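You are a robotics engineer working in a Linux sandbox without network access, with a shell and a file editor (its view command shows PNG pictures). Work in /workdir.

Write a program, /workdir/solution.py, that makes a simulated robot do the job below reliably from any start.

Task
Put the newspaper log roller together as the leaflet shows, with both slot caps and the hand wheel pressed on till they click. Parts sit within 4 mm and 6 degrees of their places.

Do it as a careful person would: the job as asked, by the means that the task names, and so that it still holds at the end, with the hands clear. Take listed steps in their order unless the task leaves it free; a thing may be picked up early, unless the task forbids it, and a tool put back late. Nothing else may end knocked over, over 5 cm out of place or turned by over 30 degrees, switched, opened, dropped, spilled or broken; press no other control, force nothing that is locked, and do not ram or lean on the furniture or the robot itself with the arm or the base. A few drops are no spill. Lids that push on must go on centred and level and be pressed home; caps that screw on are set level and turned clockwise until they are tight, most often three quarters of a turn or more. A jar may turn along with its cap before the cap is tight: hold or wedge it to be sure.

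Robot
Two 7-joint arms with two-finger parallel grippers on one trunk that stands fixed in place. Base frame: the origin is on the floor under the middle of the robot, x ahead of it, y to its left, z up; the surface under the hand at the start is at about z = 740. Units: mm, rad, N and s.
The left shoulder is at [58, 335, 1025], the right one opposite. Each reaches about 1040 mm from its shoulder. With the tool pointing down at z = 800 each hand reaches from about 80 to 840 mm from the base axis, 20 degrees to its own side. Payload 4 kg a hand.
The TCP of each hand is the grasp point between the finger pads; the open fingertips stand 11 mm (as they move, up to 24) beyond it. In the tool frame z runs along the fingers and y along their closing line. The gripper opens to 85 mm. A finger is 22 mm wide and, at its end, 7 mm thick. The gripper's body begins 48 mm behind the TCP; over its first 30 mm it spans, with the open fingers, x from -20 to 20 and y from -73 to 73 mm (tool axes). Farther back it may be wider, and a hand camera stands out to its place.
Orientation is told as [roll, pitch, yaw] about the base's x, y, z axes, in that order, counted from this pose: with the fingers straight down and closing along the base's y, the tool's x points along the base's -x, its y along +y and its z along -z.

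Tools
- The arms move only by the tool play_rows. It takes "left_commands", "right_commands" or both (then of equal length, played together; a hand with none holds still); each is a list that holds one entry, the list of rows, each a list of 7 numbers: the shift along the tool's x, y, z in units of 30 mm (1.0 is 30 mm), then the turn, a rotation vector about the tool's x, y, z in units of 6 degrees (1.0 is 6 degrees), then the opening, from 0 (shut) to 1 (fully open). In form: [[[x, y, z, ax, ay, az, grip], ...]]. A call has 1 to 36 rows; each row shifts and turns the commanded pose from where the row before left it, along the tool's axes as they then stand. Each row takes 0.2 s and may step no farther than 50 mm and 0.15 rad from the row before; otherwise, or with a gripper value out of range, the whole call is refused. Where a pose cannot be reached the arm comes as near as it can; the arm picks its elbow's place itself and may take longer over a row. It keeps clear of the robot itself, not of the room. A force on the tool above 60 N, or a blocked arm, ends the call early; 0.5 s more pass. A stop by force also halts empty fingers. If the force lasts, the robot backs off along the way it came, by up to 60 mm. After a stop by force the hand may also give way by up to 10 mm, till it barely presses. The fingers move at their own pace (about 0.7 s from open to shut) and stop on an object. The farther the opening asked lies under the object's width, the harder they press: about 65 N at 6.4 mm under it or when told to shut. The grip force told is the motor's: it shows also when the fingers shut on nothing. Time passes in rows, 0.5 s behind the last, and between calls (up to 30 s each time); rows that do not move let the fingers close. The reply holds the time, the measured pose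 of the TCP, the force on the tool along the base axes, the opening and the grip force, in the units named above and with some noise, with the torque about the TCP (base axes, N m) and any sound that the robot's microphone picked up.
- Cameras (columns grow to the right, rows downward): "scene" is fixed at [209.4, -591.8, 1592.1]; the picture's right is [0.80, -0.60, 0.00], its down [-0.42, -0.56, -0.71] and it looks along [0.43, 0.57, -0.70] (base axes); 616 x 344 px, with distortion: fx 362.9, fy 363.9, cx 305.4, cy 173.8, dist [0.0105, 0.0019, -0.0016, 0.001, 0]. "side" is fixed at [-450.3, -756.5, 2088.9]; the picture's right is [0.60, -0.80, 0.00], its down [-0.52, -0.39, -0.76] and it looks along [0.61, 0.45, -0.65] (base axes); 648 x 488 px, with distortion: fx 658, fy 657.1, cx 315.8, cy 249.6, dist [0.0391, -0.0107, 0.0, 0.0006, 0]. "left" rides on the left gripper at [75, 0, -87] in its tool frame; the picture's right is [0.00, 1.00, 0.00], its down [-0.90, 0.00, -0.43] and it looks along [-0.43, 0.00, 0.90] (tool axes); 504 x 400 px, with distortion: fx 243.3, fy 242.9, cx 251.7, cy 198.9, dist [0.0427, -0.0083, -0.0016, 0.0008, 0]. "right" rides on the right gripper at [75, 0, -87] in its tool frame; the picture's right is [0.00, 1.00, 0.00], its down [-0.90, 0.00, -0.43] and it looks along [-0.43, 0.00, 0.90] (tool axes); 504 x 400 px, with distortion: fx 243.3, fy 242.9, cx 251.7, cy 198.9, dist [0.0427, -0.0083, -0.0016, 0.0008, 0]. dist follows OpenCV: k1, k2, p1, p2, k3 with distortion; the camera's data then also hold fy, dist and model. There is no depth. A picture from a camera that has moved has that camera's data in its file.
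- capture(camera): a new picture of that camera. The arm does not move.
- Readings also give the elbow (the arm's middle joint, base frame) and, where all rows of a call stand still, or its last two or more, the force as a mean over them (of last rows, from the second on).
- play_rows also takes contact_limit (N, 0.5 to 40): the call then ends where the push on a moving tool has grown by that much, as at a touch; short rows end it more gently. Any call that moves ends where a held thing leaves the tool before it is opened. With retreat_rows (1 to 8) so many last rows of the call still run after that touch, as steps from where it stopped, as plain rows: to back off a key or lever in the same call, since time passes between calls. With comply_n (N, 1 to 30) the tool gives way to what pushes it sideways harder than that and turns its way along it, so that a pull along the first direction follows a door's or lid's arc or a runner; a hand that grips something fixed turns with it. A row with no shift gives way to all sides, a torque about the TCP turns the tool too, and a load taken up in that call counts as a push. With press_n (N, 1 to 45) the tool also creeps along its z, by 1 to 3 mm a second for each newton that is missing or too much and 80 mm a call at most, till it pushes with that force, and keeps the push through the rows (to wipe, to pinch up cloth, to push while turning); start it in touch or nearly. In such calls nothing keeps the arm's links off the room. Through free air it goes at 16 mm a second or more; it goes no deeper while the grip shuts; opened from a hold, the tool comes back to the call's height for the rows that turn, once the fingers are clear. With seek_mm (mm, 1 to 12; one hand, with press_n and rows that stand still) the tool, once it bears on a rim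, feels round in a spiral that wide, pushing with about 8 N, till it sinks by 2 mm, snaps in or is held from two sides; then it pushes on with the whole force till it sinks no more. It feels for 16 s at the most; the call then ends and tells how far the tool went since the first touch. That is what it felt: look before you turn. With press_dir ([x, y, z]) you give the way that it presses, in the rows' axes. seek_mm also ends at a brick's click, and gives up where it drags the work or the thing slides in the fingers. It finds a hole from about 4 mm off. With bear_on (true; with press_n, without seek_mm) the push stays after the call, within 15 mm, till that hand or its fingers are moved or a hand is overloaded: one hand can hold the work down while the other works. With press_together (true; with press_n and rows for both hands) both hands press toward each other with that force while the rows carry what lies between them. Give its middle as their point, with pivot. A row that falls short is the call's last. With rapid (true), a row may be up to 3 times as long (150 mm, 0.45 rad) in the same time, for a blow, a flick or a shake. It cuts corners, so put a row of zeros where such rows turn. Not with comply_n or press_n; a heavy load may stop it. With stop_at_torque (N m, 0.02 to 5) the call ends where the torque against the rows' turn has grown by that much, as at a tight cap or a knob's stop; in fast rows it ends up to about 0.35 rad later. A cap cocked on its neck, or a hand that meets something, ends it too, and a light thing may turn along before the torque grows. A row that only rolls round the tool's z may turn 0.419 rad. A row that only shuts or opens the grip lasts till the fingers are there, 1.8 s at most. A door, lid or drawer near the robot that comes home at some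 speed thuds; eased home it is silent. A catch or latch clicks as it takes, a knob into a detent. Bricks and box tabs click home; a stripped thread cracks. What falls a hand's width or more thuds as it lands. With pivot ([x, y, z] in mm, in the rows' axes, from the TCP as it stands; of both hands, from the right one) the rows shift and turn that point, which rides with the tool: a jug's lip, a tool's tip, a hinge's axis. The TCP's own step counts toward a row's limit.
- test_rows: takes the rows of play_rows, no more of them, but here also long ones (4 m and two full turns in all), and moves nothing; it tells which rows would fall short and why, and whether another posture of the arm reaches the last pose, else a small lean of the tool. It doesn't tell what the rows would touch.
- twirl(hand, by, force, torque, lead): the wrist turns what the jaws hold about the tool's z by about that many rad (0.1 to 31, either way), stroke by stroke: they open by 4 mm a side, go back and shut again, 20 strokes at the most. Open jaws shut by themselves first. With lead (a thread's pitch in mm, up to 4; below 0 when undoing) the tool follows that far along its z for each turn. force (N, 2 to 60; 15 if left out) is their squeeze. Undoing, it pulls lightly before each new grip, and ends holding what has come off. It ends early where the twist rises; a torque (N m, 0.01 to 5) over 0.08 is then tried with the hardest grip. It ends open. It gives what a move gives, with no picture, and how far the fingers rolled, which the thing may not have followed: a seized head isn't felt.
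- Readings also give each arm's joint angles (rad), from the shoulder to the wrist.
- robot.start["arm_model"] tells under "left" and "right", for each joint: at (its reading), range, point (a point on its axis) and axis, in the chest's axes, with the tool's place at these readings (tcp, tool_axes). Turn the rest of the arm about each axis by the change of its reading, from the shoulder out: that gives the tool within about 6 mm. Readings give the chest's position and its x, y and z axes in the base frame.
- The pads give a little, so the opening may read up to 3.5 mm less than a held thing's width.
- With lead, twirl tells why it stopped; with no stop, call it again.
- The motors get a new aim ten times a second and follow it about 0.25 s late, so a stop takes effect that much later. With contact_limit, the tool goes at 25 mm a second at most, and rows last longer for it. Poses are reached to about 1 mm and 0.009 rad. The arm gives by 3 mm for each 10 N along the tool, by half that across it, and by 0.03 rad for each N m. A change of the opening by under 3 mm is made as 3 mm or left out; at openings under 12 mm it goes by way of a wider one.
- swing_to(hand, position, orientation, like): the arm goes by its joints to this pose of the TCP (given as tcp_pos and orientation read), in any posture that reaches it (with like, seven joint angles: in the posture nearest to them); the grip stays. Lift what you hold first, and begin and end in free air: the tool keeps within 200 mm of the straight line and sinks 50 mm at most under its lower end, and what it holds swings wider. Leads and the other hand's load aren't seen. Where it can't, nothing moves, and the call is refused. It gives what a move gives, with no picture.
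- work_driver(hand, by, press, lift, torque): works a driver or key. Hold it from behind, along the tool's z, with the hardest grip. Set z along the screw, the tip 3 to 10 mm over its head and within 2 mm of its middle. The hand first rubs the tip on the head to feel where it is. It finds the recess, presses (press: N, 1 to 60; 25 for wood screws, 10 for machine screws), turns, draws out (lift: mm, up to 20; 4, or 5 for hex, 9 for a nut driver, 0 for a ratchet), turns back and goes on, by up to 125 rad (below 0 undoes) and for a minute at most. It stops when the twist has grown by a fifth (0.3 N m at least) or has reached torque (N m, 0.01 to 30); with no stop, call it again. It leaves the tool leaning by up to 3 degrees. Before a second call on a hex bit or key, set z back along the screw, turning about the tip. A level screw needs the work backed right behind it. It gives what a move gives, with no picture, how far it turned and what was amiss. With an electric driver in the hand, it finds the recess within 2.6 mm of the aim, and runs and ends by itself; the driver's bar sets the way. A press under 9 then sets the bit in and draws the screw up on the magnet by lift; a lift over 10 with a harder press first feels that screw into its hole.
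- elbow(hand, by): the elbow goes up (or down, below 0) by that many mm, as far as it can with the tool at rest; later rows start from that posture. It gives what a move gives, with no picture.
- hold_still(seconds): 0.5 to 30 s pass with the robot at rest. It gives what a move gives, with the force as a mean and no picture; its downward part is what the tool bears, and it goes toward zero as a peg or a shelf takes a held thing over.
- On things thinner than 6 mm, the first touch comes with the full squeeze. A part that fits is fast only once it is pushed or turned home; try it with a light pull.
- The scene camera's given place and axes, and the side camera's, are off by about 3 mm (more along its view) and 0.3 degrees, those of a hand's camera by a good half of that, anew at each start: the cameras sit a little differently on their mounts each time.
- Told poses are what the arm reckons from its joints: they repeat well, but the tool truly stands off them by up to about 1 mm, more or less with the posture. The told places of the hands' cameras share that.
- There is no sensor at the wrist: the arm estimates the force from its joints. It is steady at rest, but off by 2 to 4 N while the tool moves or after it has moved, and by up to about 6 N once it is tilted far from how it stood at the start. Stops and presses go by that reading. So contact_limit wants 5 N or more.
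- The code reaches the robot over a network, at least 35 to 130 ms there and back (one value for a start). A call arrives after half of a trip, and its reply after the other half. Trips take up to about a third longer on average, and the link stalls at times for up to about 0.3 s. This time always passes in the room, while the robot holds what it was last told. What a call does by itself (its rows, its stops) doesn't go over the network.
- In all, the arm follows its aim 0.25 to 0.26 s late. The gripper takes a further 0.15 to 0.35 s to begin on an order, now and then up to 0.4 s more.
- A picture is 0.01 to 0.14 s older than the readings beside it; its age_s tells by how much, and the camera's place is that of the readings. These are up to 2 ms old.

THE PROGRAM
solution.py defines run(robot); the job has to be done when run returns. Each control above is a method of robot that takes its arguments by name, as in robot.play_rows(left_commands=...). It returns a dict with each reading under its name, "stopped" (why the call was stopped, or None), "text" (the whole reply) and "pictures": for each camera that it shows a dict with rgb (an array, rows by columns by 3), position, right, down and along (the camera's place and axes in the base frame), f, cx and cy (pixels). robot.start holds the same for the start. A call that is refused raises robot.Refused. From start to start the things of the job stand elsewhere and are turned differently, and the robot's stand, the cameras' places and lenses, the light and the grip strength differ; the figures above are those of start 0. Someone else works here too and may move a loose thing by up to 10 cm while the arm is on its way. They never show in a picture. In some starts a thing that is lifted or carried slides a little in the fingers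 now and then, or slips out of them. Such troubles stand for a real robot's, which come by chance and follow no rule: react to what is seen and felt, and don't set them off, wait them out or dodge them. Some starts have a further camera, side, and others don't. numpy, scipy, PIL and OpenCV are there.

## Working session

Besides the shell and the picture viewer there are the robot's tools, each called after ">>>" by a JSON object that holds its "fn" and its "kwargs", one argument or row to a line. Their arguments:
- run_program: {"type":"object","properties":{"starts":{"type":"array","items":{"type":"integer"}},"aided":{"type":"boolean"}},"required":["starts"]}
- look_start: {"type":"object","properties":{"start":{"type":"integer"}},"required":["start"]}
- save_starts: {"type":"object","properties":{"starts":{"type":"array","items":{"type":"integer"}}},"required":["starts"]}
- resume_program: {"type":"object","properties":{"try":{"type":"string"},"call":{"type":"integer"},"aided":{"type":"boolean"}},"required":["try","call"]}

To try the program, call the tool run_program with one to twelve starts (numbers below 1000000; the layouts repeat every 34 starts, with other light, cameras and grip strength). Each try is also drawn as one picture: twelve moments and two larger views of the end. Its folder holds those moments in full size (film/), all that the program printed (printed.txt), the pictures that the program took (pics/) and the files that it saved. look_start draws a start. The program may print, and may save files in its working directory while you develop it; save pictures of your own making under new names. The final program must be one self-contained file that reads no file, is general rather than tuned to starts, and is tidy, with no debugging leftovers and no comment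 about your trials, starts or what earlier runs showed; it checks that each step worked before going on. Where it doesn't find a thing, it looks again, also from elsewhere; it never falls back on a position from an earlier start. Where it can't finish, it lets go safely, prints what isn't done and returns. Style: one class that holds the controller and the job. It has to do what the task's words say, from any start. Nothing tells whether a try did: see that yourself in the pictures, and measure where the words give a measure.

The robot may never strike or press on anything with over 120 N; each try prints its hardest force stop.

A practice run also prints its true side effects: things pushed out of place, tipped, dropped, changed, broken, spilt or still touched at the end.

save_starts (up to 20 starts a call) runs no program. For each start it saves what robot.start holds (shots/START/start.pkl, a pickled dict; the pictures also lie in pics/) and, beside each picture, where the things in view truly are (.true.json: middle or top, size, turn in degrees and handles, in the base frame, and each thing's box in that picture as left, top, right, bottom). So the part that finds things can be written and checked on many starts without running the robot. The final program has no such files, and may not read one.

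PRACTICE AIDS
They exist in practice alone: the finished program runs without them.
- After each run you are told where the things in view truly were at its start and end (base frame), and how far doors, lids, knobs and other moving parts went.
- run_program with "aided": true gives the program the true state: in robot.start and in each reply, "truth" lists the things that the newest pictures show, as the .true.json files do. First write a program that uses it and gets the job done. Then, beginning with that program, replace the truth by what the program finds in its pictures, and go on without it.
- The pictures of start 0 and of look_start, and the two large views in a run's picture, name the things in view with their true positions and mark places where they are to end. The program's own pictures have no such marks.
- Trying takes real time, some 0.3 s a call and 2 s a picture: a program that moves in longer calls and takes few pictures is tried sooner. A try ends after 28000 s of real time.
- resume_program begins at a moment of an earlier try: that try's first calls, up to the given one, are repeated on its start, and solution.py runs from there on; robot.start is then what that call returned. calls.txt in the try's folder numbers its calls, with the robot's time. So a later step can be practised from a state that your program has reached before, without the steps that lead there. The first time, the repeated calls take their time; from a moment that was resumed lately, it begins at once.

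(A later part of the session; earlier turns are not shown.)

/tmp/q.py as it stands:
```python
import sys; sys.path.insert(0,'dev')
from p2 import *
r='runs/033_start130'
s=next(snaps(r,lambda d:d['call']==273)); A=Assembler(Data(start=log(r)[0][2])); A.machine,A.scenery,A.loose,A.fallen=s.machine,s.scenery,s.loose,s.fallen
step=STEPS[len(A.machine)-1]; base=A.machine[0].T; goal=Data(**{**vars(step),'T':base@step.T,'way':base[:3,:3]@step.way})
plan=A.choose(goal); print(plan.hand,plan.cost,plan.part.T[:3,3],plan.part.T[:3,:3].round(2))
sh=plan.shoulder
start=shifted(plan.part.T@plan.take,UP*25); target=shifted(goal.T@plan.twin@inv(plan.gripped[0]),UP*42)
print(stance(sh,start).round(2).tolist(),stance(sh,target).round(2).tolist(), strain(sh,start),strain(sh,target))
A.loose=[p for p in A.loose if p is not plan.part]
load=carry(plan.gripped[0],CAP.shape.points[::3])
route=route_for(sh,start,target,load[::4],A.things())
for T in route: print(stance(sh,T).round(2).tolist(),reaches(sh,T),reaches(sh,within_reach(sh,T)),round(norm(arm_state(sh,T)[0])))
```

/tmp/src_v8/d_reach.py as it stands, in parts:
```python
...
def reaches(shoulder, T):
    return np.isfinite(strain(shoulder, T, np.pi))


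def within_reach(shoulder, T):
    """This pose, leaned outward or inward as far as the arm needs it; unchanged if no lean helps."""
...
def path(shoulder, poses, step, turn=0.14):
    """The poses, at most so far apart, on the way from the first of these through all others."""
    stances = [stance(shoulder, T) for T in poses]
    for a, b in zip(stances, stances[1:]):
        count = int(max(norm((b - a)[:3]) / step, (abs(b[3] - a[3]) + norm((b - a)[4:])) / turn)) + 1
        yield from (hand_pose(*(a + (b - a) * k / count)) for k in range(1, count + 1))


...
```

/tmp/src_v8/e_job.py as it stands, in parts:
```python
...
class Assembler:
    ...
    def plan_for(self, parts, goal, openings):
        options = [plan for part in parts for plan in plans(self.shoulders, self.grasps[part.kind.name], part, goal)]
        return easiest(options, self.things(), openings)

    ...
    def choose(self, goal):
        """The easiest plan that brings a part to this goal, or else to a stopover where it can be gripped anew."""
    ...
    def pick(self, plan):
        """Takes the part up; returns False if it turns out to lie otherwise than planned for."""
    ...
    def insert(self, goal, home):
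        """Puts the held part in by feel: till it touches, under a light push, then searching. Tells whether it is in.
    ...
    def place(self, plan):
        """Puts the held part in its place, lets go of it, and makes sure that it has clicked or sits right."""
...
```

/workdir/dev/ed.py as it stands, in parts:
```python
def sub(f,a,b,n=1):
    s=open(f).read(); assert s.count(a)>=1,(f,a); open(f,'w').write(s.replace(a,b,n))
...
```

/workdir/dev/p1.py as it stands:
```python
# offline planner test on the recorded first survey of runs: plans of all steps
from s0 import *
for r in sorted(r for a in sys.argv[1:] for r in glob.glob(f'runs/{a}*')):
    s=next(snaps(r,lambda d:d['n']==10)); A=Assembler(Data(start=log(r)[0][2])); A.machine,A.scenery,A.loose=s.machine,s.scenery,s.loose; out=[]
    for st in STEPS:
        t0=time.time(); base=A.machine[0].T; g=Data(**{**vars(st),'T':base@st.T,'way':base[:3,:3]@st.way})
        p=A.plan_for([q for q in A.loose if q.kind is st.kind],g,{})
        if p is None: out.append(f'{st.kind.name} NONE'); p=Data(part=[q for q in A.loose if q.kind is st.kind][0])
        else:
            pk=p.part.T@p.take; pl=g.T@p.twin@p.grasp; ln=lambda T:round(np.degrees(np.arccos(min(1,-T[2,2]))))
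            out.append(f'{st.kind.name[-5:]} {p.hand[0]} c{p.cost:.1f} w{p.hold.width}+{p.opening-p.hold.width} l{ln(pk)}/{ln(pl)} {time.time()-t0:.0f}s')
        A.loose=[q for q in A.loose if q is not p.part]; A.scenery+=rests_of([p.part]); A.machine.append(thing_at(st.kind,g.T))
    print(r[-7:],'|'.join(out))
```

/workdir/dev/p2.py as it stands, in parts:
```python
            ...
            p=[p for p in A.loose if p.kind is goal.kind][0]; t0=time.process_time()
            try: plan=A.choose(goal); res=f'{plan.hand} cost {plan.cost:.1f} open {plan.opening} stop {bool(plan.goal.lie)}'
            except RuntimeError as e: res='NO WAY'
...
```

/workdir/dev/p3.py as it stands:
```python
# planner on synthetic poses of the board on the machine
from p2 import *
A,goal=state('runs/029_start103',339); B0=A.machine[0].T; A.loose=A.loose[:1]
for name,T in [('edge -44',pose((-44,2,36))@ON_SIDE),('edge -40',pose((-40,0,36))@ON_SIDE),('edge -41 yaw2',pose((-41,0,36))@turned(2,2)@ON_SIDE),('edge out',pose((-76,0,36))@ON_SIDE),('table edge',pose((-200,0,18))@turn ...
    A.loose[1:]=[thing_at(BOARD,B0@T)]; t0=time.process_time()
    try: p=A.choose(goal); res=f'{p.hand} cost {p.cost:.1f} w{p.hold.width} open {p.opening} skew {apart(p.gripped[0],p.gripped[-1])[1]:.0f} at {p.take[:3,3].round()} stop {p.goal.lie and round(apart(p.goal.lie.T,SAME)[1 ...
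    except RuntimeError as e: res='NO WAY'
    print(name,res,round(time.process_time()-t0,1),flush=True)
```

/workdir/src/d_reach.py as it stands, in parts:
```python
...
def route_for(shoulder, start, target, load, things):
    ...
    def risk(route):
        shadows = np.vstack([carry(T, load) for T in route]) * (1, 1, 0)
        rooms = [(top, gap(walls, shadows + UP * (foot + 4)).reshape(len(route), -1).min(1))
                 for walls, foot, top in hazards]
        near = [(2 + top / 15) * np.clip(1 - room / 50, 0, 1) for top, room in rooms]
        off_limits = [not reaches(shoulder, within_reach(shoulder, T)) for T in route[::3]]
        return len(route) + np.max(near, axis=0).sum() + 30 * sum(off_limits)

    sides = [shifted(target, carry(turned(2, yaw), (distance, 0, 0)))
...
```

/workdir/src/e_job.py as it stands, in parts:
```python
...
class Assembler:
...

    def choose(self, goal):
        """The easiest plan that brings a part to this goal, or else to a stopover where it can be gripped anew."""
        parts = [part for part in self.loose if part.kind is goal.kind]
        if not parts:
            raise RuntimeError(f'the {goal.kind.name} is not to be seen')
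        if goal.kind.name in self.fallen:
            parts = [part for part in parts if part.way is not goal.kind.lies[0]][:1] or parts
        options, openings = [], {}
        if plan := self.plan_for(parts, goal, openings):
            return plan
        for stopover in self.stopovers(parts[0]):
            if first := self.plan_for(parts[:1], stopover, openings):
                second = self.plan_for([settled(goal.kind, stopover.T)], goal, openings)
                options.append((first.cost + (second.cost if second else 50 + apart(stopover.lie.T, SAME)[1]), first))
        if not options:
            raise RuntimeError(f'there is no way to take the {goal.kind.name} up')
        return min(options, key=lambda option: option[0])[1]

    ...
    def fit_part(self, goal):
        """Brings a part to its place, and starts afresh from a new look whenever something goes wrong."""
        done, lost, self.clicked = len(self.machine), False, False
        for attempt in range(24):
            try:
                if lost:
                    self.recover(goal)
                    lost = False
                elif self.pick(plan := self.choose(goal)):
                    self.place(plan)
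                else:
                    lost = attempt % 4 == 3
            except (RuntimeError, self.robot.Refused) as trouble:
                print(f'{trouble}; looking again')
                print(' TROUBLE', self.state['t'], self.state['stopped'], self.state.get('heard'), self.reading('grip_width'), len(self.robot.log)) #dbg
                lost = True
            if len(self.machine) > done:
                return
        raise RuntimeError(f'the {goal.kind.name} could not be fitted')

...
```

```bash
cd /workdir && cp -r src /tmp/src_v9 && cat dev/ed.py && cat > /tmp/e.py <<'E'
import sys; sys.path.insert(0,'dev')
from ed import *
sub(D,"""        off_limits = [not reaches(shoulder, within_reach(shoulder, T)) for T in route[::3]]
        return len(route) + np.max(near, axis=0).sum() + 30 * sum(off_limits)
""","""        awkward = [1 if reaches(shoulder, within_reach(shoulder, T)) else 30 for T in route if not reaches(shoulder, T)]
        return len(route) + np.max(near, axis=0).sum() + sum(awkward)
""")
E
python3 /tmp/e.py; python3 /tmp/q.py
```

```text
def sub(f,a,b,n=1):
    s=open(f).read(); assert s.count(a)>=1,(f,a); open(f,'w').write(s.replace(a,b,n))
def between(f,a,b,new):
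    s=open(f).read(); i=s.index(a); j=s.index(b,i) if b else len(s); open(f,'w').write(s[:i]+new+s[j:])
A,B,C,D,J=[f'/workdir/src/{n}.py' for n in('a_geo','b_parts','c_vision','d_reach','e_job')]
left 11.1554199142873 [747.1 161.  749.5] [[-0.9  0.  -0.5]
 [-0.5  0.   0.9]
 [ 0.   1.   0. ]]
[742.76, 169.68, 791.23, 2.03, -0.47, -0.23] [690.66, 29.37, 927.66, 4.71, -1.05, 0.0] 1.4085405772060688 5.716879060748626
[742.76, 169.68, 791.23, 2.03, -0.47, -0.23] True True 617
[743.83, 167.07, 796.92, 2.15, -0.49, -0.22] True True 621
[744.9, 164.47, 802.6, 2.26, -0.52, -0.21] True True 625
[745.97, 161.86, 808.29, 2.37, -0.54, -0.2] True True 630
[747.04, 159.26, 813.97, 2.48, -0.56, -0.19] True True 634
[748.11, 156.65, 819.65, 2.59, -0.59, -0.19] True True 638
[749.18, 154.05, 825.34, 2.7, -0.61, -0.18] True True 642
[750.25, 151.44, 831.02, 2.82, -0.64, -0.17] True True 647
[751.32, 148.84, 836.71, 2.93, -0.66, -0.16] True True 651
[752.39, 146.23, 842.39, 3.04, -0.69, -0.15] True True 655
[753.46, 143.62, 848.08, 3.15, -0.71, -0.14] True True 659
[754.53, 141.02, 853.76, 3.26, -0.73, -0.13] True True 663
[755.6, 138.41, 859.45, 3.37, -0.76, -0.12] True True 667
[756.67, 135.81, 865.13, 3.48, -0.78, -0.11] True True 672
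[757.74, 133.2, 870.81, 3.6, -0.81, -0.1] True True 676
[758.81, 130.6, 876.5, 3.71, -0.83, -0.09] True True 680
[759.88, 127.99, 882.18, 3.82, -0.85, -0.08] True True 684
[760.95, 125.39, 887.87, 3.93, -0.88, -0.07] True True 688
[762.02, 122.78, 893.55, 4.04, -0.9, -0.06] True True 692
[763.09, 120.18, 899.24, 4.15, -0.93, -0.05] True True 695
[764.16, 117.57, 904.92, 4.27, -0.95, -0.04] True True 699
[765.23, 114.96, 910.61, 4.38, -0.97, -0.03] True True 703
[766.3, 112.36, 916.29, 4.49, -1.0, -0.02] True True 707
[767.37, 109.75, 921.98, 4.6, -1.02, -0.01] True True 710
[768.44, 107.15, 927.66, 4.71, -1.05, 0.0] True True 714
[752.88, 91.59, 927.66, 4.71, -1.05, 0.0] True True 698
[737.33, 76.03, 927.66, 4.71, -1.05, 0.0] True True 682
[721.77, 60.48, 927.66, 4.71, -1.05, 0.0] True True 666
[706.21, 44.92, 927.66, 4.71, -1.05, 0.0] True True 651
[690.66, 29.37, 927.66, 4.71, -1.05, 0.0] True True 636
```

```bash
cd /workdir && sed -n 1,300p src/c_vision.py
```

```text
# Seeing

FAINT, LIKELY, SURE, PLAIN = 0.18, 0.3, 0.45, 0.6
FLIPS = [SAME] + [turned(axis, 180) for axis in range(3)]


def colours_of(image):
    """The picture scaled to the table's white, and a mask for each colour of the things."""
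    logs = np.log(image + 5)
    tint, light = logs[..., 0] - logs[..., 1], image.mean(2)
    cast = np.median(tint[light > np.percentile(light, 85)])
    plain = (light > 0.7 * np.percentile(light, 90)) & (np.abs(tint - cast) < 0.05)
    image = image / np.median(image[plain], axis=0)
    logs = np.log(image + 0.02)
    red, yellow, light = logs[..., 0] - logs[..., 1], logs[..., 1] - logs[..., 2], image.mean(2)
    grey = (np.abs(red) < 0.09) & (np.abs(yellow) < 0.16)
    table = np.float32(grey & (light > 0.55))
    around = cv2.blur(light * table, (31, 31)) / (cv2.blur(table, (31, 31)) + 1e-3)
    return image * 200, dict(
        blue=(yellow < -0.14) & (red < -0.06),
        green=(red < -0.09) & (yellow > 0.08),
        yellow=(red > 0.05) & (yellow > 0.45) & (yellow > 2.4 * red),
        wood=(red > 0.09) & (yellow > 0.2) & (yellow < 0.7),
        dark=(light < 0.5) & (np.abs(red) < 0.13) & (np.abs(yellow) < 0.2),
        brass=(red > 0.06) & (yellow > 0.2) & (yellow > 2.1 * red),
        steel=grey & (light > 0.3),
        shine=grey & (light > 0.3) & (np.abs(light - around) > 0.1),
        print=light < 0.6,
        white=grey & (light > 0.8))


def view_of(picture, hand, tool, opening, mount):
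    """A hand camera's picture with all that is needed to measure in it."""
    T = np.eye(4)
    T[:3] = np.column_stack([picture[key] for key in ('right', 'down', 'along', 'position')])
    T[:3, :3] = Rotation.from_matrix(T[:3, :3]).as_matrix()
    image, colours = colours_of(cv2.GaussianBlur(picture['rgb'].astype(np.float32), (0, 0), 0.7))
    nearness = {name: cv2.dilate(np.uint8(30 + 70 * mask), np.ones((5, 5))) for name, mask in colours.items()}
    return Data(T=T @ mount, image=image, colours=colours, nearness=nearness, size=np.array(image.shape[1::-1]),
                focus=np.array([picture['f'], picture.get('fy', picture['f'])]),
                centre=np.array([picture['cx'], picture['cy']]), lens=picture.get('dist', np.zeros(5)),
                hand=hand, opening=opening, gripper=Data(shape=gripper_shape(round(opening)), T=tool))


def project(view, points):
    local = (points - view.T[:3, 3]) @ view.T[:3, :3]
    x, y = np.clip(local[:, :2] / np.maximum(local[:, 2:], 1e-3), -1.6, 1.6).T
    k1, k2, p1, p2, k3 = view.lens
    r2 = x * x + y * y
    scale = 1 + r2 * (k1 + r2 * (k2 + r2 * k3))
    return np.c_[x * scale + 2 * p1 * x * y + p2 * (r2 + 2 * x * x),
                 y * scale + 2 * p2 * x * y + p1 * (r2 + 2 * y * y)] * view.focus + view.centre


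def sample(image, pixels):
    return cv2.remap(image, pixels.astype(np.float32), None, cv2.INTER_LINEAR, borderMode=cv2.BORDER_REPLICATE)


def rays(view, pixels):
    bent = (np.asarray(pixels) - view.centre) / view.focus
    local = np.c_[bent / (1 + view.lens[0] * (bent * bent).sum(1, keepdims=True)), np.ones(len(bent))]
    return local @ view.T[:3, :3].T / norm(local, axis=1, keepdims=True)


def on_level(view, pixel, z):
    """Where the ray of this pixel meets the level z."""
    ray = rays(view, [pixel])[0]
    return view.T[:3, 3] + ray * (z - view.T[2, 3]) / min(ray[2], -0.05)


def in_sight(view, points, others):
    """The indices of the points that lie in the picture, with none of these things before them."""
    pixels = project(view, points)
    index = np.flatnonzero(((pixels > 3) & (pixels < view.size - 4)).all(1))
    if not len(index):
        return index
    eye, middle = view.T[:3, 3], points[index].mean(0)
    spread, way = norm(points[index] - middle, axis=1).max(), middle - eye
    near = [view.gripper] if view.gripper else []
    for thing in others:
        offset = carry(thing.T, thing.shape.centre) - eye
        if norm(offset - way * np.clip(offset @ way / (way @ way), 0, 1)) < spread + thing.shape.radius:
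            near.append(thing)
    return index[~hidden(walls_of(near), points[index], eye, 0.8)] if near else index


def edges_in_sight(view, thing, others, outline_only=False):
    """The edge samples that the camera should see: points, directions and weights."""
    model = thing.shape
    eye = carry(inv(thing.T), view.T[:3, 3])
    first, second = (((eye - model.points) * normal).sum(1) > 0 for normal in model.normals)
    index = np.flatnonzero(np.where(model.smooth | outline_only, first ^ second, first | second))
    index = index[in_sight(view, carry(thing.T, model.points[index]), [t for t in others if t is not thing])]
    index = index[~hidden(model.walls, model.points[index], eye, -0.02)]
    return carry(thing.T, model.points[index]), model.along[index] @ thing.T[:3, :3].T, model.weight[index]


def across_edges(view, colour, points, along, reach):
    """The picture on a line across each edge sample, and how likely each step of it is an edge of this colour."""
    pixels = project(view, points)
    tangent = project(view, points + 0.2 * along) - pixels
    tangent /= norm(tangent, axis=1, keepdims=True) + 1e-9
    normal = tangent[:, ::-1] * [1, -1]
    steps = np.arange(-reach - 1, reach + 1.01, 0.5)
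    line = pixels[:, None] + steps[:, None] * normal[:, None]
    profile = sum(sample(view.image, line + side * tangent[:, None]) for side in (-1.2, 0, 1.2)) / 3
    slope = norm(profile[:, 2:] - profile[:, :-2], axis=2)
    peaks = (slope[:, 1:-1] >= slope[:, :-2]) & (slope[:, 1:-1] > slope[:, 2:])
    return Data(pixels=pixels, normal=normal, steps=steps[2:-2], profile=profile, slope=slope,
                likely=peaks * sample(view.nearness[colour], line[:, 2:-2]) / 100)


def find_edges(view, colour, points, along, reach):
    """For each edge sample: its pixel and normal, the offset to the nearest clear edge, and its strength."""
    line, rows = across_edges(view, colour, points, along, reach), np.arange(len(points))
    merit = line.likely * np.minimum(line.slope[:, 1:-1], 25) * np.exp(-0.5 * (line.steps / (0.6 * reach)) ** 2)
    best = merit.argmax(1)
    before, top, after = (line.slope[rows, best + k] for k in range(3))
    offset = line.steps[best] + 0.25 * (before - after) / np.minimum(before - 2 * top + after, -1e-6)
    # Blur shifts an edge toward its darker side.
    ends = [line.profile[rows, np.clip(best + k, 0, len(line.steps) + 3)].mean(1) + 1 for k in (-2, 6)]
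    offset += 0.3 * np.log(ends[1] / ends[0])
    return line.pixels, line.normal, offset * (merit.max(1) > 0), np.minimum(top, 12.5) * line.likely[rows, best]


def freedom(members, frame, mm, degrees):
    """Lets these things or views move together, by about so much along and round a frame's axes.

    Without a frame each moves in its own axes.
    """
    return Data(members=[(m, SAME if frame is None else inv(m.T) @ frame) for m in members], moved=np.zeros(6),
                sigma=np.r_[np.broadcast_to(mm, 3), np.radians(np.broadcast_to(degrees, 3))] + 1e-6)


def lying(thing, mm=20, degrees=15):
    """The freedom of a thing that lies on the table, or else anyhow."""
    if not thing.way:
        return freedom([thing], None, np.minimum(mm, 10), min(degrees, 8))
    upright = np.abs(thing.way.T[2, :3]).round()
    return freedom([thing], None, mm * (1 - upright), degrees * upright)


def leverage(view, thing, points, normal, free):
    """By how many pixels each edge sample moves along its normal with each of this freedom's six motions."""
    pixels, rows = project(view, points), np.zeros((len(points), 6))
    slope = np.column_stack([((project(view, points + step) - pixels) * normal).sum(1) / 0.01
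                             for step in 0.01 * np.eye(3)])
    for member, local in free.members:
        if member is thing or member is view:
            frame = member.T @ local
            effect = np.c_[slope @ frame[:3, :3], np.cross(points - frame[:3, 3], slope) @ frame[:3, :3]]
            rows += effect if member is thing else -effect
    return rows


def displace(free, change):
    free.moved += change
    for member, local in free.members:
        member.T = member.T @ local @ pose(change[:3], change[3:]) @ inv(local)


def fit(pairs, freedoms, others, doubt):
    """Moves things and views, off by up to doubt mm, till each pair of a view and a thing agrees in its edges."""
    sigma = np.concatenate([f.sigma for f in freedoms])
    for span in np.geomspace(doubt, 0.7, 3 + int(2 * np.log(doubt))):
        matrix, vector = np.diag(1 / sigma ** 2), -np.concatenate([f.moved for f in freedoms]) / sigma ** 2
        for view, thing in pairs:
            points, along, weight = edges_in_sight(view, thing, others)
            if len(points) < 3:
                continue
            reach = max(1.5, span * view.focus[0] / norm(points.mean(0) - view.T[:3, 3]))
            _, normal, offset, strength = find_edges(view, thing.kind.colour, points, along, reach)
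            weight = weight * np.clip((strength - 2.5) / 10, 0, 1) / (1 + (offset / (0.3 * reach)) ** 2) ** 2
            rows = np.hstack([leverage(view, thing, points, normal, free) for free in freedoms])
            matrix += rows.T @ (rows * weight[:, None])
            vector += rows.T @ (weight * offset)
        for free, change in zip(freedoms, np.linalg.solve(matrix, vector).reshape(-1, 6)):
            displace(free, change)


def locate(pairs, free, others):
    """Fits things whose edges may be mistaken for their neighbours, starting from the best of thousands of moves."""
    lines = []
    for view, thing in pairs:
        points, along, weight = edges_in_sight(view, thing, others)
        if len(points) >= 3:
            line = across_edges(view, thing.kind.colour, points, along, 30)
            clear = weight[:, None] * line.likely * np.clip((line.slope[:, 1:-1] - 2.5) / 10, 0, 1)
            clear = np.max([np.roll(clear, k, axis=1) * (1 - abs(k) / 4) for k in range(-3, 4)], axis=0)
            lines.append((clear, 2 * leverage(view, thing, points, line.normal, free) * free.sigma))

    def ranked(moves):
        merit = -(moves ** 2).sum(1)
        for clear, lever in lines:
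            columns = np.clip(np.rint(moves @ lever.T + clear.shape[1] // 2), 0, clear.shape[1] - 1).astype(int)
            merit += clear[np.arange(len(clear)), columns].sum(1)
        return moves[np.argsort(-merit)]

    rng = np.random.default_rng(0)
    moves = rng.normal(0, 1.2, (1500, 6))
    for _ in range(6):
        moves = np.repeat(ranked(moves)[:15], 30, axis=0)
        moves += rng.normal(0, 1.5, moves.shape) * rng.random((len(moves), 1)) * (rng.random(moves.shape) < 0.3)
    displace(free, ranked(moves)[0] * free.sigma)
    fit(pairs, [free], others, 1.2)


def coloured(view, colour, points, others):
    """For those of the points that are in sight: whether the picture has this colour there."""
    columns, rows = project(view, points[in_sight(view, points, others)]).round().astype(int).T
    return view.colours[colour][rows, columns]


def collar_share(T, views, others, default):
    """The share of the views of the spindle's long end that show its brass collar on the grey journal."""
    shown = [(coloured(view, 'steel', carry(T, JOURNAL), others), coloured(view, 'brass', carry(T, COLLAR), others))
             for view in views]
    found = [grey.mean() > 0.3 and brass.any() for grey, brass in shown if len(grey) > 1 and len(brass) > 13]
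    return min(1.3 * np.mean(found), 1) if found else default


def evidence(thing, views, others):
    """How much of the thing these views show, and the shares of its colour and outline found there."""
    others = [t for t in others if t is not thing]
    colour, outline, found = [], np.zeros(3), np.zeros(3)
    for view in views:
        shown = coloured(view, thing.kind.colour, carry(thing.T, thing.shape.core), others)
        if len(shown) < 5:
            continue
        colour += list(shown)
        points, along, weight = edges_in_sight(view, thing, others, outline_only=True)
        if len(points):
            slack = max(1, 0.7 * view.focus[0] / norm(points.mean(0) - view.T[:3, 3]))
            _, _, offset, strength = find_edges(view, thing.kind.colour, points, along, 2.5 * slack)
            direction = np.abs(along @ thing.T[:3, :3]).argmax(1)
            outline += np.bincount(direction, weight, 3)
            found += np.bincount(direction, weight * np.clip((strength - 2.5) / 4, 0, 1)
                                 * np.clip(2 - np.abs(offset) / slack, 0, 1), 3)
    share = sum(colour) / max(len(colour), 1)
    if thing.kind is SPINDLE:
        share *= 0.4 + 0.6 * collar_share(thing.T, views, others, 0.8)
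        share *= 1 - 0.5 * collar_share(thing.T @ HALF_TURN[1], views, others, 0)
    edges = (found / np.sqrt(outline + 1)).sum() / max((outline / np.sqrt(outline + 1)).sum(), 1)
    return Data(seen=len(colour) / len(thing.shape.core), colour=share, edges=edges, score=share * edges)


def silhouette(view, solids, T, origin=(0, 0), size=None):
    canvas = np.zeros(tuple(view.size if size is None else size)[::-1], np.uint8)
    for solid in solids:
        corners = ((project(view, carry(T, solid)) - origin) * 16).astype(np.int32)
        cv2.fillConvexPoly(canvas, cv2.convexHull(corners), 1, cv2.LINE_8, 4)
    return canvas


def patches_of(view, kind):
    """Where the table shows the colour by which this kind of thing stands out."""
    mask = view.colours['shine' if kind is SPINDLE else kind.colour]
    white = cv2.findNonZero(cv2.erode(view.colours['white'].astype(np.uint8), np.ones((7, 7))))
    if white is None:
        return mask
    return mask & (cv2.fillConvexPoly(np.zeros(mask.shape, np.uint8), cv2.convexHull(white), 1) > 0)


def colour_map(view, kind, others):
    """+1 where the picture has this kind's colour, -1 where not, and 0 where a known thing is."""
    known = silhouette(view, view.gripper.shape.solids, view.gripper.T)
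    for thing in others:
        known |= silhouette(view, thing.shape.solids, thing.T)
    return (2 * patches_of(view, kind).astype(np.float32) - 1) * (cv2.dilate(known, np.ones((5, 5))) == 0)


def template(view, model, T):
    """Weights that add up to 1 on a colour map that shows the model alone, and their top left pixel."""
    pixels = project(view, carry(T, np.vstack(model.body)))
    origin = np.floor(pixels.min(0)).astype(int) - 5
    inside = silhouette(view, model.body, T, origin, np.ceil(pixels.max(0)).astype(int) + 6 - origin)
    border = cv2.dilate(inside, np.ones((9, 9), np.uint8)) - inside
    return (0.65 * inside / max(inside.sum(), 1) - 0.35 * border / max(border.sum(), 1)).astype(np.float32), origin


def guesses(kind, lies, view, others):
    """Rough poses in which a thing of this kind, in one of these lies, would explain a patch of its colour."""
    signs = colour_map(view, kind, others)
    patches = cv2.morphologyEx((signs > 0).astype(np.uint8), cv2.MORPH_OPEN, np.ones((3, 3)))
    _, _, stats, middles = cv2.connectedComponentsWithStats(cv2.dilate(patches, np.ones((3, 3))))
    margin = 400
    signs = np.pad(signs, margin)
    step = np.clip(30 * np.median(kind.shape.extent) / kind.shape.extent.max(), 4, 12)
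    both_ways = any(apart(twin, HALF_TURN[1])[1] < 1 for twin in kind.twins)
    result = []
    for (left, top, width, height, area), middle in zip(stats[1:], middles[1:]):
        for way in lies:
            spot = on_level(view, middle, TABLE + carry(way.T, kind.shape.centre)[2])
            if not all(low < c < high for c, (low, high) in zip(spot, TABLE_AREA)):
                continue
            for yaw in np.arange(0, 180 if both_ways and abs(way.T[2, 2]) > 0.5 else 360, step):
                T = turned(2, yaw) @ way.T
                T[:3, 3] = spot - T[:3, :3] @ kind.shape.centre
                weights, origin = template(view, kind.shape, T)
```

```bash
cd /workdir && sed -n 300,600p src/c_vision.py
```

```text
                weights, origin = template(view, kind.shape, T)
                if area < 0.15 * (weights > 0).sum() or max(weights.shape) > margin:
                    break
                slack = np.minimum(np.abs([width, height] - np.array(weights.shape[::-1])) // 2 + 12, 100)
                x, y = np.maximum(origin - slack + margin, 0)
                window = signs[y:y + weights.shape[0] + 2 * slack[1], x:x + weights.shape[1] + 2 * slack[0]]
                _, score, _, at = cv2.minMaxLoc(cv2.matchTemplate(window, weights, cv2.TM_CCORR))
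                if score > 0.3:
                    pixel = project(view, spot[None])[0] + np.add(at, (x, y)) - margin - origin
                    T[:3, 3] += on_level(view, pixel, spot[2]) - spot
                    result.append(thing_at(kind, T, way, score))
    return result


def mismatch(kind, A, B):
    """The distance and the least angle between two poses of a thing, counting its look-alike attitudes."""
    relative = A[:3, :3].T @ B[:3, :3]
    best = max(np.trace(relative @ twin[:3, :3]) for twin in kind.twins)
    return norm(A[:3, 3] - B[:3, 3]), np.degrees(np.arccos(np.clip((best - 1) / 2, -1, 1)))


def in_place(part, T, slack=3.3):
    return np.less(mismatch(part.kind, part.T, T), (slack, 5)).all()


def fitted(guess, views, others):
    """Fits a rough pose to these views and notes its score; a thing that leans on something keeps the views."""
    others = others + rests_of([guess])
    fit([(view, guess) for view in views], [lying(guess)], others, 10)
    proof = evidence(guess, views, others)
    guess.score = proof.score * proof.seen / (proof.seen + 0.2) * (1 if guess.way is guess.kind.lies[0] else 0.85)
    guess.views = [] if guess.way else views
    return guess


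def slid(shaft, views, others, flips=(SAME,)):
    """The shaft moved along its axis, and in the best of these attitudes, to where its ends show best."""
    options = [thing_at(shaft.kind, shaft.T @ pose((0, y, 0)) @ flip, shaft.way)
               for y, flip in product(range(-32, 33, 2), flips)]
    others = others + rests_of([shaft])
    return max(options, key=lambda option: evidence(option, views, others).score - apart(option.T, shaft.T)[0] / 1000)


def best_of(rough, views, others):
    """Fits the most likely of these rough poses and returns the one with the best evidence, or None."""
    tried, best = [], None
    for guess in sorted(rough, key=lambda g: -g.score):
        if any(way is guess.way and np.less(mismatch(guess.kind, T, guess.T), (7, 10)).all() for way, T in tried):
            continue
        tried.append((guess.way, guess.T))
        best = better(best, fitted(guess, views, others))
        if len(tried) == 12 or best.score > 0.78:
            break
    if best and best.kind in SHAFTS:
        best = better(best, fitted(slid(best, views, others, HALF_TURN), views, others))
    return best


def seen_again(part, views, others):
    """The part as these views show it, if it lies about where it did; else None."""
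    seen = best_of([thing_at(part.kind, part.T, part.way)], views, others)
    locate([(view, seen) for view in views], lying(seen, 1 + seen.shape.extent / 40, 0.7), others + rests_of([seen]))
    seen.score = evidence(seen, views, others + rests_of([seen])).score
    return seen if seen.score > SURE else None


def better(*things):
    return max(filter(None, things), key=lambda thing: thing.score, default=None)


def find(kind, views, others, hints=(), lies=None, least=LIKELY):
    """A thing of this kind that these views show on the table besides the known ones, or None."""
    lies = lies or [way for way in kind.lies if apart(way.T, SAME)[1] < 1]
    best = best_of(hints, views, others)
    if best is None or best.score < 0.7:
        rough = sorted((g for view in views for g in guesses(kind, lies, view, others)), key=lambda g: -g.score)[:150]
        for guess in rough:
            core = carry(guess.T, kind.shape.core[:40])
            shown = np.concatenate([coloured(view, kind.colour, core, others) for view in views])
            guess.score *= (shown.sum() / (len(shown) + 1)) ** 2 * (1 if guess.way is kind.lies[0] else 0.8)
        best = better(best, best_of(rough, views, others))
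    return best if best and best.score > least else None


def clues(view, kind, others):
    """Where the picture has this kind's colour unexplained, and up to what height each pixel may hide a thing."""
    alike, dull = silhouette(view, view.gripper.shape.solids, view.gripper.T), {'dark', 'steel', 'print'}
    cover = np.zeros(alike.shape, np.float32)
    for thing in others:
        for rank, solid in enumerate(thing.shape.solids):
            mask = silhouette(view, [solid], thing.T)
            cover = np.maximum(cover, mask * np.float32(carry(thing.T, solid)[:, 2].max()))
            colour = thing.kind.colour if rank < len(thing.shape.body) else 'steel'
            if colour == kind.colour or {colour, kind.colour} <= dull:
                alike |= mask
    known, own = (cover > 0).astype(np.uint8), view.colours[kind.colour]
    unsure = (cv2.dilate(alike, np.ones((5, 5))) > 0) | (cv2.dilate(known, np.ones((5, 5))) > known)
    fresh = (patches_of(view, kind) | own & (known > 0)) & ~unsure
    cover[unsure | own & (kind is not SPINDLE)] = np.inf
    return Data(view=view, cover=cover, fresh=cv2.morphologyEx(np.uint8(fresh), cv2.MORPH_OPEN, np.ones((2, 2))) > 0)


def votes(clue, points):
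    """+1 for the points that lie before a fresh patch, -1 for those that cannot be part of the thing, else 0."""
    pixels = project(clue.view, points)
    inside = ((pixels > 0) & (pixels < clue.view.size - 1)).all(1)
    columns, rows = (pixels * inside[:, None]).round().astype(int).T
    return inside * np.where(clue.fresh[rows, columns], 1.0, -1.0 * (points[:, 2] > clue.cover[rows, columns]))


def evolve(kind, marks, spot, others, rng):
    """Breeds poses near this spot, in any attitude, till they fill the fresh patches and nothing else."""
    model, eyes, ways = kind.shape, [], []
    for clue in marks:
        way = rays(clue.view, np.argwhere(clue.fresh)[:, ::-1])
        way = rng.permutation(way[norm(np.cross(way, spot - clue.view.T[:3, 3]), axis=1) < model.radius + 10])[:40]
        eyes, ways = eyes + [clue.view.T[:3, 3]] * len(way), ways + list(way)
    if not ways:
        return []
    eyes, ways, core = np.array(eyes), np.array(ways), model.core[:40] - model.centre
    near = [t for t in others if gap(walls_of([t]), spot[None])[0] < model.radius + 10]

    def merit(places, turns):
        R = turns.as_matrix()
        points = (places[:, None] + core @ R.transpose(0, 2, 1)).reshape(-1, 3)
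        filled = sum(votes(clue, points) for clue in marks) / len(marks)
        if near:
            filled -= 2 * (gap(walls_of(near), points) < -1)
        start, way = (eyes - places[:, None]) @ R, ways @ R + 1e-9
        crossings = np.array([(side * model.extent - start) / way for side in (-0.5, 0.5)])
        covered = (crossings.min(0).max(2) < crossings.max(0).min(2)).mean(1)
        sunk = np.maximum(TABLE - points[:, 2], 0)
        return (filled - sunk / 2).reshape(len(places), -1).mean(1) + covered

    count = 1500
    places = spot + rng.normal(0, 0.2 * model.radius, (count, 3))
    turns = (Rotation.from_rotvec(rng.normal(0, 0.25, (count, 3)))
             * Rotation.from_rotvec(UP * rng.uniform(0, 7, (count, 1)))
             * Rotation.from_matrix([kind.lies[k].T[:3, :3] for k in rng.integers(len(kind.lies), size=count)]))
    for spread in np.geomspace(0.25, 0.015, 14):
        parents = np.repeat(np.argsort(-merit(places, turns))[:25], 12)
        noise = rng.normal(0, spread, (2, len(parents), 3)) * (np.arange(len(parents)) % 12 > 0)[:, None]
        places, turns = places[parents] + 0.5 * model.radius * noise[0], Rotation.from_rotvec(noise[1]) * turns[parents]
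    T = pose(places[0], turns[0].as_rotvec())
    return [thing_at(kind, T @ flip @ pose(-model.centre)) for flip in FLIPS]


def hunt(kind, views, others):
    """The thing of this kind that best explains the fresh patches of its colour, however it lies; or None."""
    marks = [clues(view, kind, others) for view in views]
    grid = box(*(np.arange(low, high, 8) for low, high in TABLE_AREA), TABLE + np.arange(6, 150, 12))
    tally = sum(votes(clue, grid) for clue in marks)
    best, rng = None, np.random.default_rng(0)
    for attempt in range(12):
        if best and attempt % 3:
            spot = carry(best.T, kind.shape.centre)
        elif tally.max() >= 2:
            around = norm(grid - grid[tally.argmax()], axis=1) < 2 * kind.shape.radius
            spot = grid[around & (tally >= 0.7 * tally.max())].mean(0)
            tally[around] = 0
        else:
            break
        shown = [clue for clue in marks if len(in_sight(clue.view, spot[None], []))]
        best = better(best, best_of(evolve(kind, shown, spot, others, rng), [clue.view for clue in shown], others))
        if best and best.score > 0.75 - 0.04 * attempt:
            break
    return best


def polished(rough, views, others):
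    """The thing in whichever pose within a finger's width of this one its edges suit best."""
    levers = np.sqrt((rough.shape.extent ** 2).sum() - rough.shape.extent ** 2) / 2
    best = fitted(thing_at(rough.kind, rough.T), views, others)
    for mm in (7, 5, 3):
        moved = thing_at(best.kind, best.T)
        locate([(view, moved) for view in views], freedom([moved], None, mm, np.degrees(mm / levers)), others)
        best = better(best, fitted(moved, views, others))
    return best


def search(kind, views, others, hints):
    """A thing of this kind that lies in any way, on the table or on other things; or None."""
    best = find(kind, views, others, hints, kind.lies)
    if best and best.way and best.score > 0.75:
        return best
    options = [*hints, best, hunt(kind, views, others)]
    best = better(best, *(polished(rough, views, others) for rough in options if rough and not rough.way))
    return best if best and best.score > FAINT else None


def underside_shade(T, views):
    """How bright the middle of the underside of a cap in this pose is, against its skin; middling if out of sight."""
    def shades(view, points):
        return sample(view.image, project(view, carry(T, points))[None]).mean(2)

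    middle = box(np.linspace(-15, 15, 16), np.linspace(-5, 5, 7), (-8,))
    facing = [view for view in views for way in [view.T[:3, 3] - carry(T, (0, 0, -8))]
              if way @ T[:3, 2] < -0.12 * norm(way) and len(in_sight(view, carry(T, middle), [])) > 80]
    skin = min(np.median(shades(view, CAP.shape.core)) for view in views)
    return min((np.percentile(shades(view, middle), 10) / skin for view in facing), default=0.63)


def settled(kind, T):
    """A thing of this kind that lies on the bare table, as near to this pose as it can."""
    way, twin = max(product([way for way in kind.lies if not way.rest], kind.twins),
                    key=lambda pair: (pair[0].T @ pair[1])[2, :3] @ T[2, :3])
    heading = turn_of(T @ inv(way.T @ twin))[2]
    return thing_at(kind, pose((*T[:2, 3], TABLE), UP * heading) @ way.T, way)


def at_rest(part, views, others):
    """The part as one that lies on the bare table if it nearly does, for its height is hard to see."""
    flat = settled(part.kind, part.T)
    propped = gap(walls_of(others), carry(flat.T, flat.shape.points)).min() < -2
    if part.way or propped or not np.less(mismatch(part.kind, flat.T, part.T), (7, 9)).all():
        return part
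    return flat if best_of([flat], views, others).score > 0.7 * part.score else part


def right_way_up(part, views, others):
    """Settles where the open side of a cap or of the trough is, which their outlines do not tell."""
    if part.kind is TROUGH and part.T[2, 2] < 0:
        part.T = part.T @ UPSIDE_DOWN
    if part.kind is not CAP:
        return part
    rolled = [part.T @ turned(0, angle) for angle in range(0, 360, 90)]
    caps = [best_of([settled(CAP, T) if part.way else thing_at(CAP, T)], views, others) for T in rolled]
    return min(caps, key=lambda cap: underside_shade(cap.T, views))


def overlap(view, thing, others):
    """The share of the thing's outline that has its colour just inside and another just outside."""
    points, along, weight = edges_in_sight(view, thing, others, outline_only=True)
    if not len(points):
        return 0
    pixels, normal, _, _ = find_edges(view, thing.kind.colour, points, along, 1.5)
    body = silhouette(view, thing.shape.body, thing.T)
    sides = [tuple(np.clip(pixels + side * normal, 0, view.size - 1).round().astype(int).T[::-1]) for side in (2, -2)]
    change = [np.subtract(*(mask[side].astype(int) for side in sides))
              for mask in (body, view.colours[thing.kind.colour])]
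    direction = np.abs(along @ thing.T[:3, :3]).argmax(1)
    found, outline = (np.bincount(direction, weight * share, 3) for share in (change[0] * change[1], np.abs(change[0])))
    return (found / np.sqrt(outline + 1)).sum() / max((outline / np.sqrt(outline + 1)).sum(), 1)


def in_fingers(view, held, others):
    """Where a held part is: it may have slid down between the pads, and be turned there if the grasp is in doubt."""
    tool, options = view.gripper.T, []
    play = ((3, 0.3, 3), (0.3, 2.5, 0.3)) if held.doubtful else ((1.5, 0.3, 1.5), 0.3)
    for gripped, slide, turn in product(held.gripped, range(0, 25, 6), (0, -8, 8, -16, 16) if held.doubtful else [0]):
        part = thing_at(held.kind, shifted(tool @ turned(1, turn) @ gripped, -UP * slide))
        locate([(view, part)], freedom([part], tool, *play), others)
        merit = evidence(part, [view], others).score + overlap(view, part, others)
        options.append((merit - 0.015 * apart(part.T, tool @ gripped)[0], part))
    part = max(options, key=lambda option: option[0])[1]
    if held.doubtful and held.kind in SHAFTS:
        part = slid(part, [view], others)
        locate([(view, part)], freedom([part], tool, *play), others)
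    return part


def as_seen(view, machine, others):
    """The things of the machine, moved together to where this view shows them."""
    machine = [Data(**vars(thing)) for thing in machine]
    together = freedom(machine, machine[0].T, (1.3, 1.3, 0.7), (0.05, 0.05, 0.2))
    locate([(view, thing) for thing in machine], together, machine + others)
    return machine


def calibrate(views, base):
    """Corrects these views for how each hand's camera sits on its mount, and returns the corrections."""
    pairs, freedoms, first = [], [lying(base)], {}
    for hand in HANDS:
        own = [view for view in views if view.hand == hand]
        bare = [Data(**{**vars(view), 'gripper': None}) for view in own]
        pads = [(copy, thing_at(Data(colour='white', shape=pad_shape(view.opening)), view.gripper.T))
                for view, copy in zip(own, bare)]
        both = pads + [(view, base) for view in own]
        first[hand] = inv(bare[0].T), bare[0]
        shift, tilt = freedom(own + bare, None, (2.5, 2.5, 3.5), 0), freedom(own + bare, None, 0.7, 0.25)
        locate(pads, shift, [])
        locate(both, tilt, [])
        pairs += both
        freedoms += [shift, tilt] + [freedom([view], None, 0.4, 0.03) for view in own]
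    fit(pairs, freedoms, [], 4)
    return {hand: back @ view.T for hand, (back, view) in first.items()}
```

```bash
cd /workdir && cat > /tmp/e.py <<'E'
import sys; sys.path.insert(0,'dev')
from ed import *
sub(J,'''    def choose(self, goal):
        """The easiest plan that brings a part to this goal, or else to a stopover where it can be gripped anew."""
''','''    def choose(self, goal, anew):
        """The easiest plan that brings a part to this goal, or to a stopover if it has to be gripped anew."""
''')
sub(J,'''        options, openings = [], {}
        if plan := self.plan_for(parts, goal, openings):
            return plan
''','''        options, openings = [], {}
        if not anew and (plan := self.plan_for(parts, goal, openings)):
            return plan
''')
sub(J,'''        done, lost, self.clicked = len(self.machine), False, False
''','''        done, lost, setbacks, self.clicked = len(self.machine), False, 0, False
''')
sub(J,'''                    lost = False
                elif self.pick(plan := self.choose(goal)):
                    self.place(plan)
''','''                    lost, setbacks = False, setbacks + 1
                elif self.pick(plan := self.choose(goal, anew=setbacks % 5 == 4)):
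                    self.place(plan)
                    setbacks = 0
''')
E
python3 /tmp/e.py; sed -i 's/A.choose(goal)/A.choose(goal,False)/' dev/p2.py dev/p3.py dev/p1.py; cat dev/sl.py; python3 dev/sl.py 029 032 033 2>&1 | grep -i -v "slid" | cut -c1-200 | head -70
```

```text
# slides and slips of held parts, from the truth of aided runs
from s0 import *
for r in sorted((r for a in sys.argv[1:] for r in glob.glob(f'runs/{a}*')),key=lambda r:(r[:8],int(r.split('start')[1]))):
    L=log(r); held=None; ev=[]; n=0; gf=0
    for i,(nm,kw,x) in enumerate(L):
        if nm!='play_rows': continue
        h='left' if 'left_commands' in kw else 'right'; T=tool_of(x,h); w,f=x[h+'_grip_width'],x[h+'_grip_force']; gf=max(gf,f)
        tr=[t for t in x.get('truth') or [] if t['name'] in KINDS]
        if held is None:
            if w>8 and f>8 and tr:
                t=min(tr,key=lambda t:norm(t['centre']-T[:3,3])); held=dict(name=t['name'],p=carry(inv(T),t['centre']),t0=x['t'],z0=T[2,3],k=0,tilt=t['tilt'],T=T); n+=1
            continue
        held['k']+=1
        if 'left the tool' in (x['stopped'] or '') or (w<8 and f>8):
            ev.append(f"OUT:{held['name'].split()[1]}@{i} k{held['k']} dt{x['t']-held['t0']:.1f} rise{T[2,3]-held['z0']:.0f}"); held=None; continue
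        if f<8: held=None; continue
        c=[t for t in tr if t['name']==held['name']]
        if not c: continue
        t=min(c,key=lambda t:norm(t['centre']-carry(T,held['p']))); p=carry(inv(T),t['centre']); d=T[:3,:3]@(p-held['p'])
        if norm(d)>2.3: ev.append(f"{held['name'].split()[1]}@{i} k{held['k']} {d.round().astype(int).tolist()}"+(f" tilt{t['tilt']}" if 2<t['tilt']<88 else '')+('*' if len(kw)>1 else ''))
        if norm(d)>2.3 or True: held['p']=p
    print(r[5:],f'grip {gf:.0f} carries {n}:','; '.join(ev))
029_start102 grip 34 carries 10: cheek@53 k2 [1, 0, -6]; spindle@94 k2 [0, 0, -2]
029_start103 grip 36 carries 9: cheek@75 k1 [1, -1, -16]; roller@120 k2 [1, -1, -4] tilt86; board@221 k2 [1, 0, -3]; board@239 k2 [0, 0, -4] tilt3; OUT:board@248 k7 dt13.2 rise76
029_start104 grip 50 carries 10: 
029_start105 grip 53 carries 10: cheek@57 k1 [1, 0, -21]; roller@133 k2 [1, 1, -2] tilt87
029_start106 grip 38 carries 10: 
029_start107 grip 45 carries 11: OUT:board@241 k2 dt3.5 rise24
029_start108 grip 54 carries 13: OUT:spindle@149 k2 dt3.5 rise138; OUT:cap@234 k2 dt3.3 rise25
029_start109 grip 44 carries 10: 
032_start103 grip 36 carries 13: OUT:roller@120 k2 dt3.7 rise154; OUT:board@256 k2 dt6.0 rise28
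032_start116 grip 46 carries 12: OUT:roller@125 k2 dt3.6 rise142; OUT:board@243 k2 dt6.8 rise24
032_start117 grip 41 carries 10: 
032_start118 grip 39 carries 10: 
032_start119 grip 37 carries 11: trough@34 k2 [-1, 0, -3]; OUT:board@189 k2 dt6.8 rise110
032_start120 grip 56 carries 10: 
032_start121 grip 60 carries 10: 
032_start122 grip 58 carries 10: 
033_start123 grip 38 carries 11: 
033_start124 grip 44 carries 12: trough@34 k2 [1, 0, -4] tilt3; cheek@56 k2 [-1, 0, -2]; OUT:cap@167 k2 dt3.3 rise44; OUT:board@237 k2 dt6.1 rise106
033_start125 grip 58 carries 13: cheek@58 k3 [0, 0, -3]; cheek@77 k1 [-1, -1, -26]; OUT:roller@130 k2 dt3.3 rise99; roller@178 k2 [0, 1, -4] tilt86; OUT:wheel@276 k5 dt7.8 rise47; wheel@323 k2 [-1, 0,
033_start126 grip 57 carries 11: cheek@74 k1 [-2, 1, -22]; OUT:roller@116 k2 dt3.9 rise165
033_start127 grip 50 carries 12: OUT:wheel@246 k2 dt3.5 rise25
033_start128 grip 38 carries 12: roller@117 k2 [0, 0, -7] tilt84; OUT:wheel@256 k2 dt3.7 rise73
033_start129 grip 60 carries 10: 
033_start130 grip 35 carries 14: OUT:cheek@84 k2 dt4.8 rise63; OUT:cap@234 k2 dt4.5 rise54; OUT:cap@331 k4 dt18.8 rise32
033_start131 grip 30 carries 10: 
033_start132 grip 36 carries 10: 
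```

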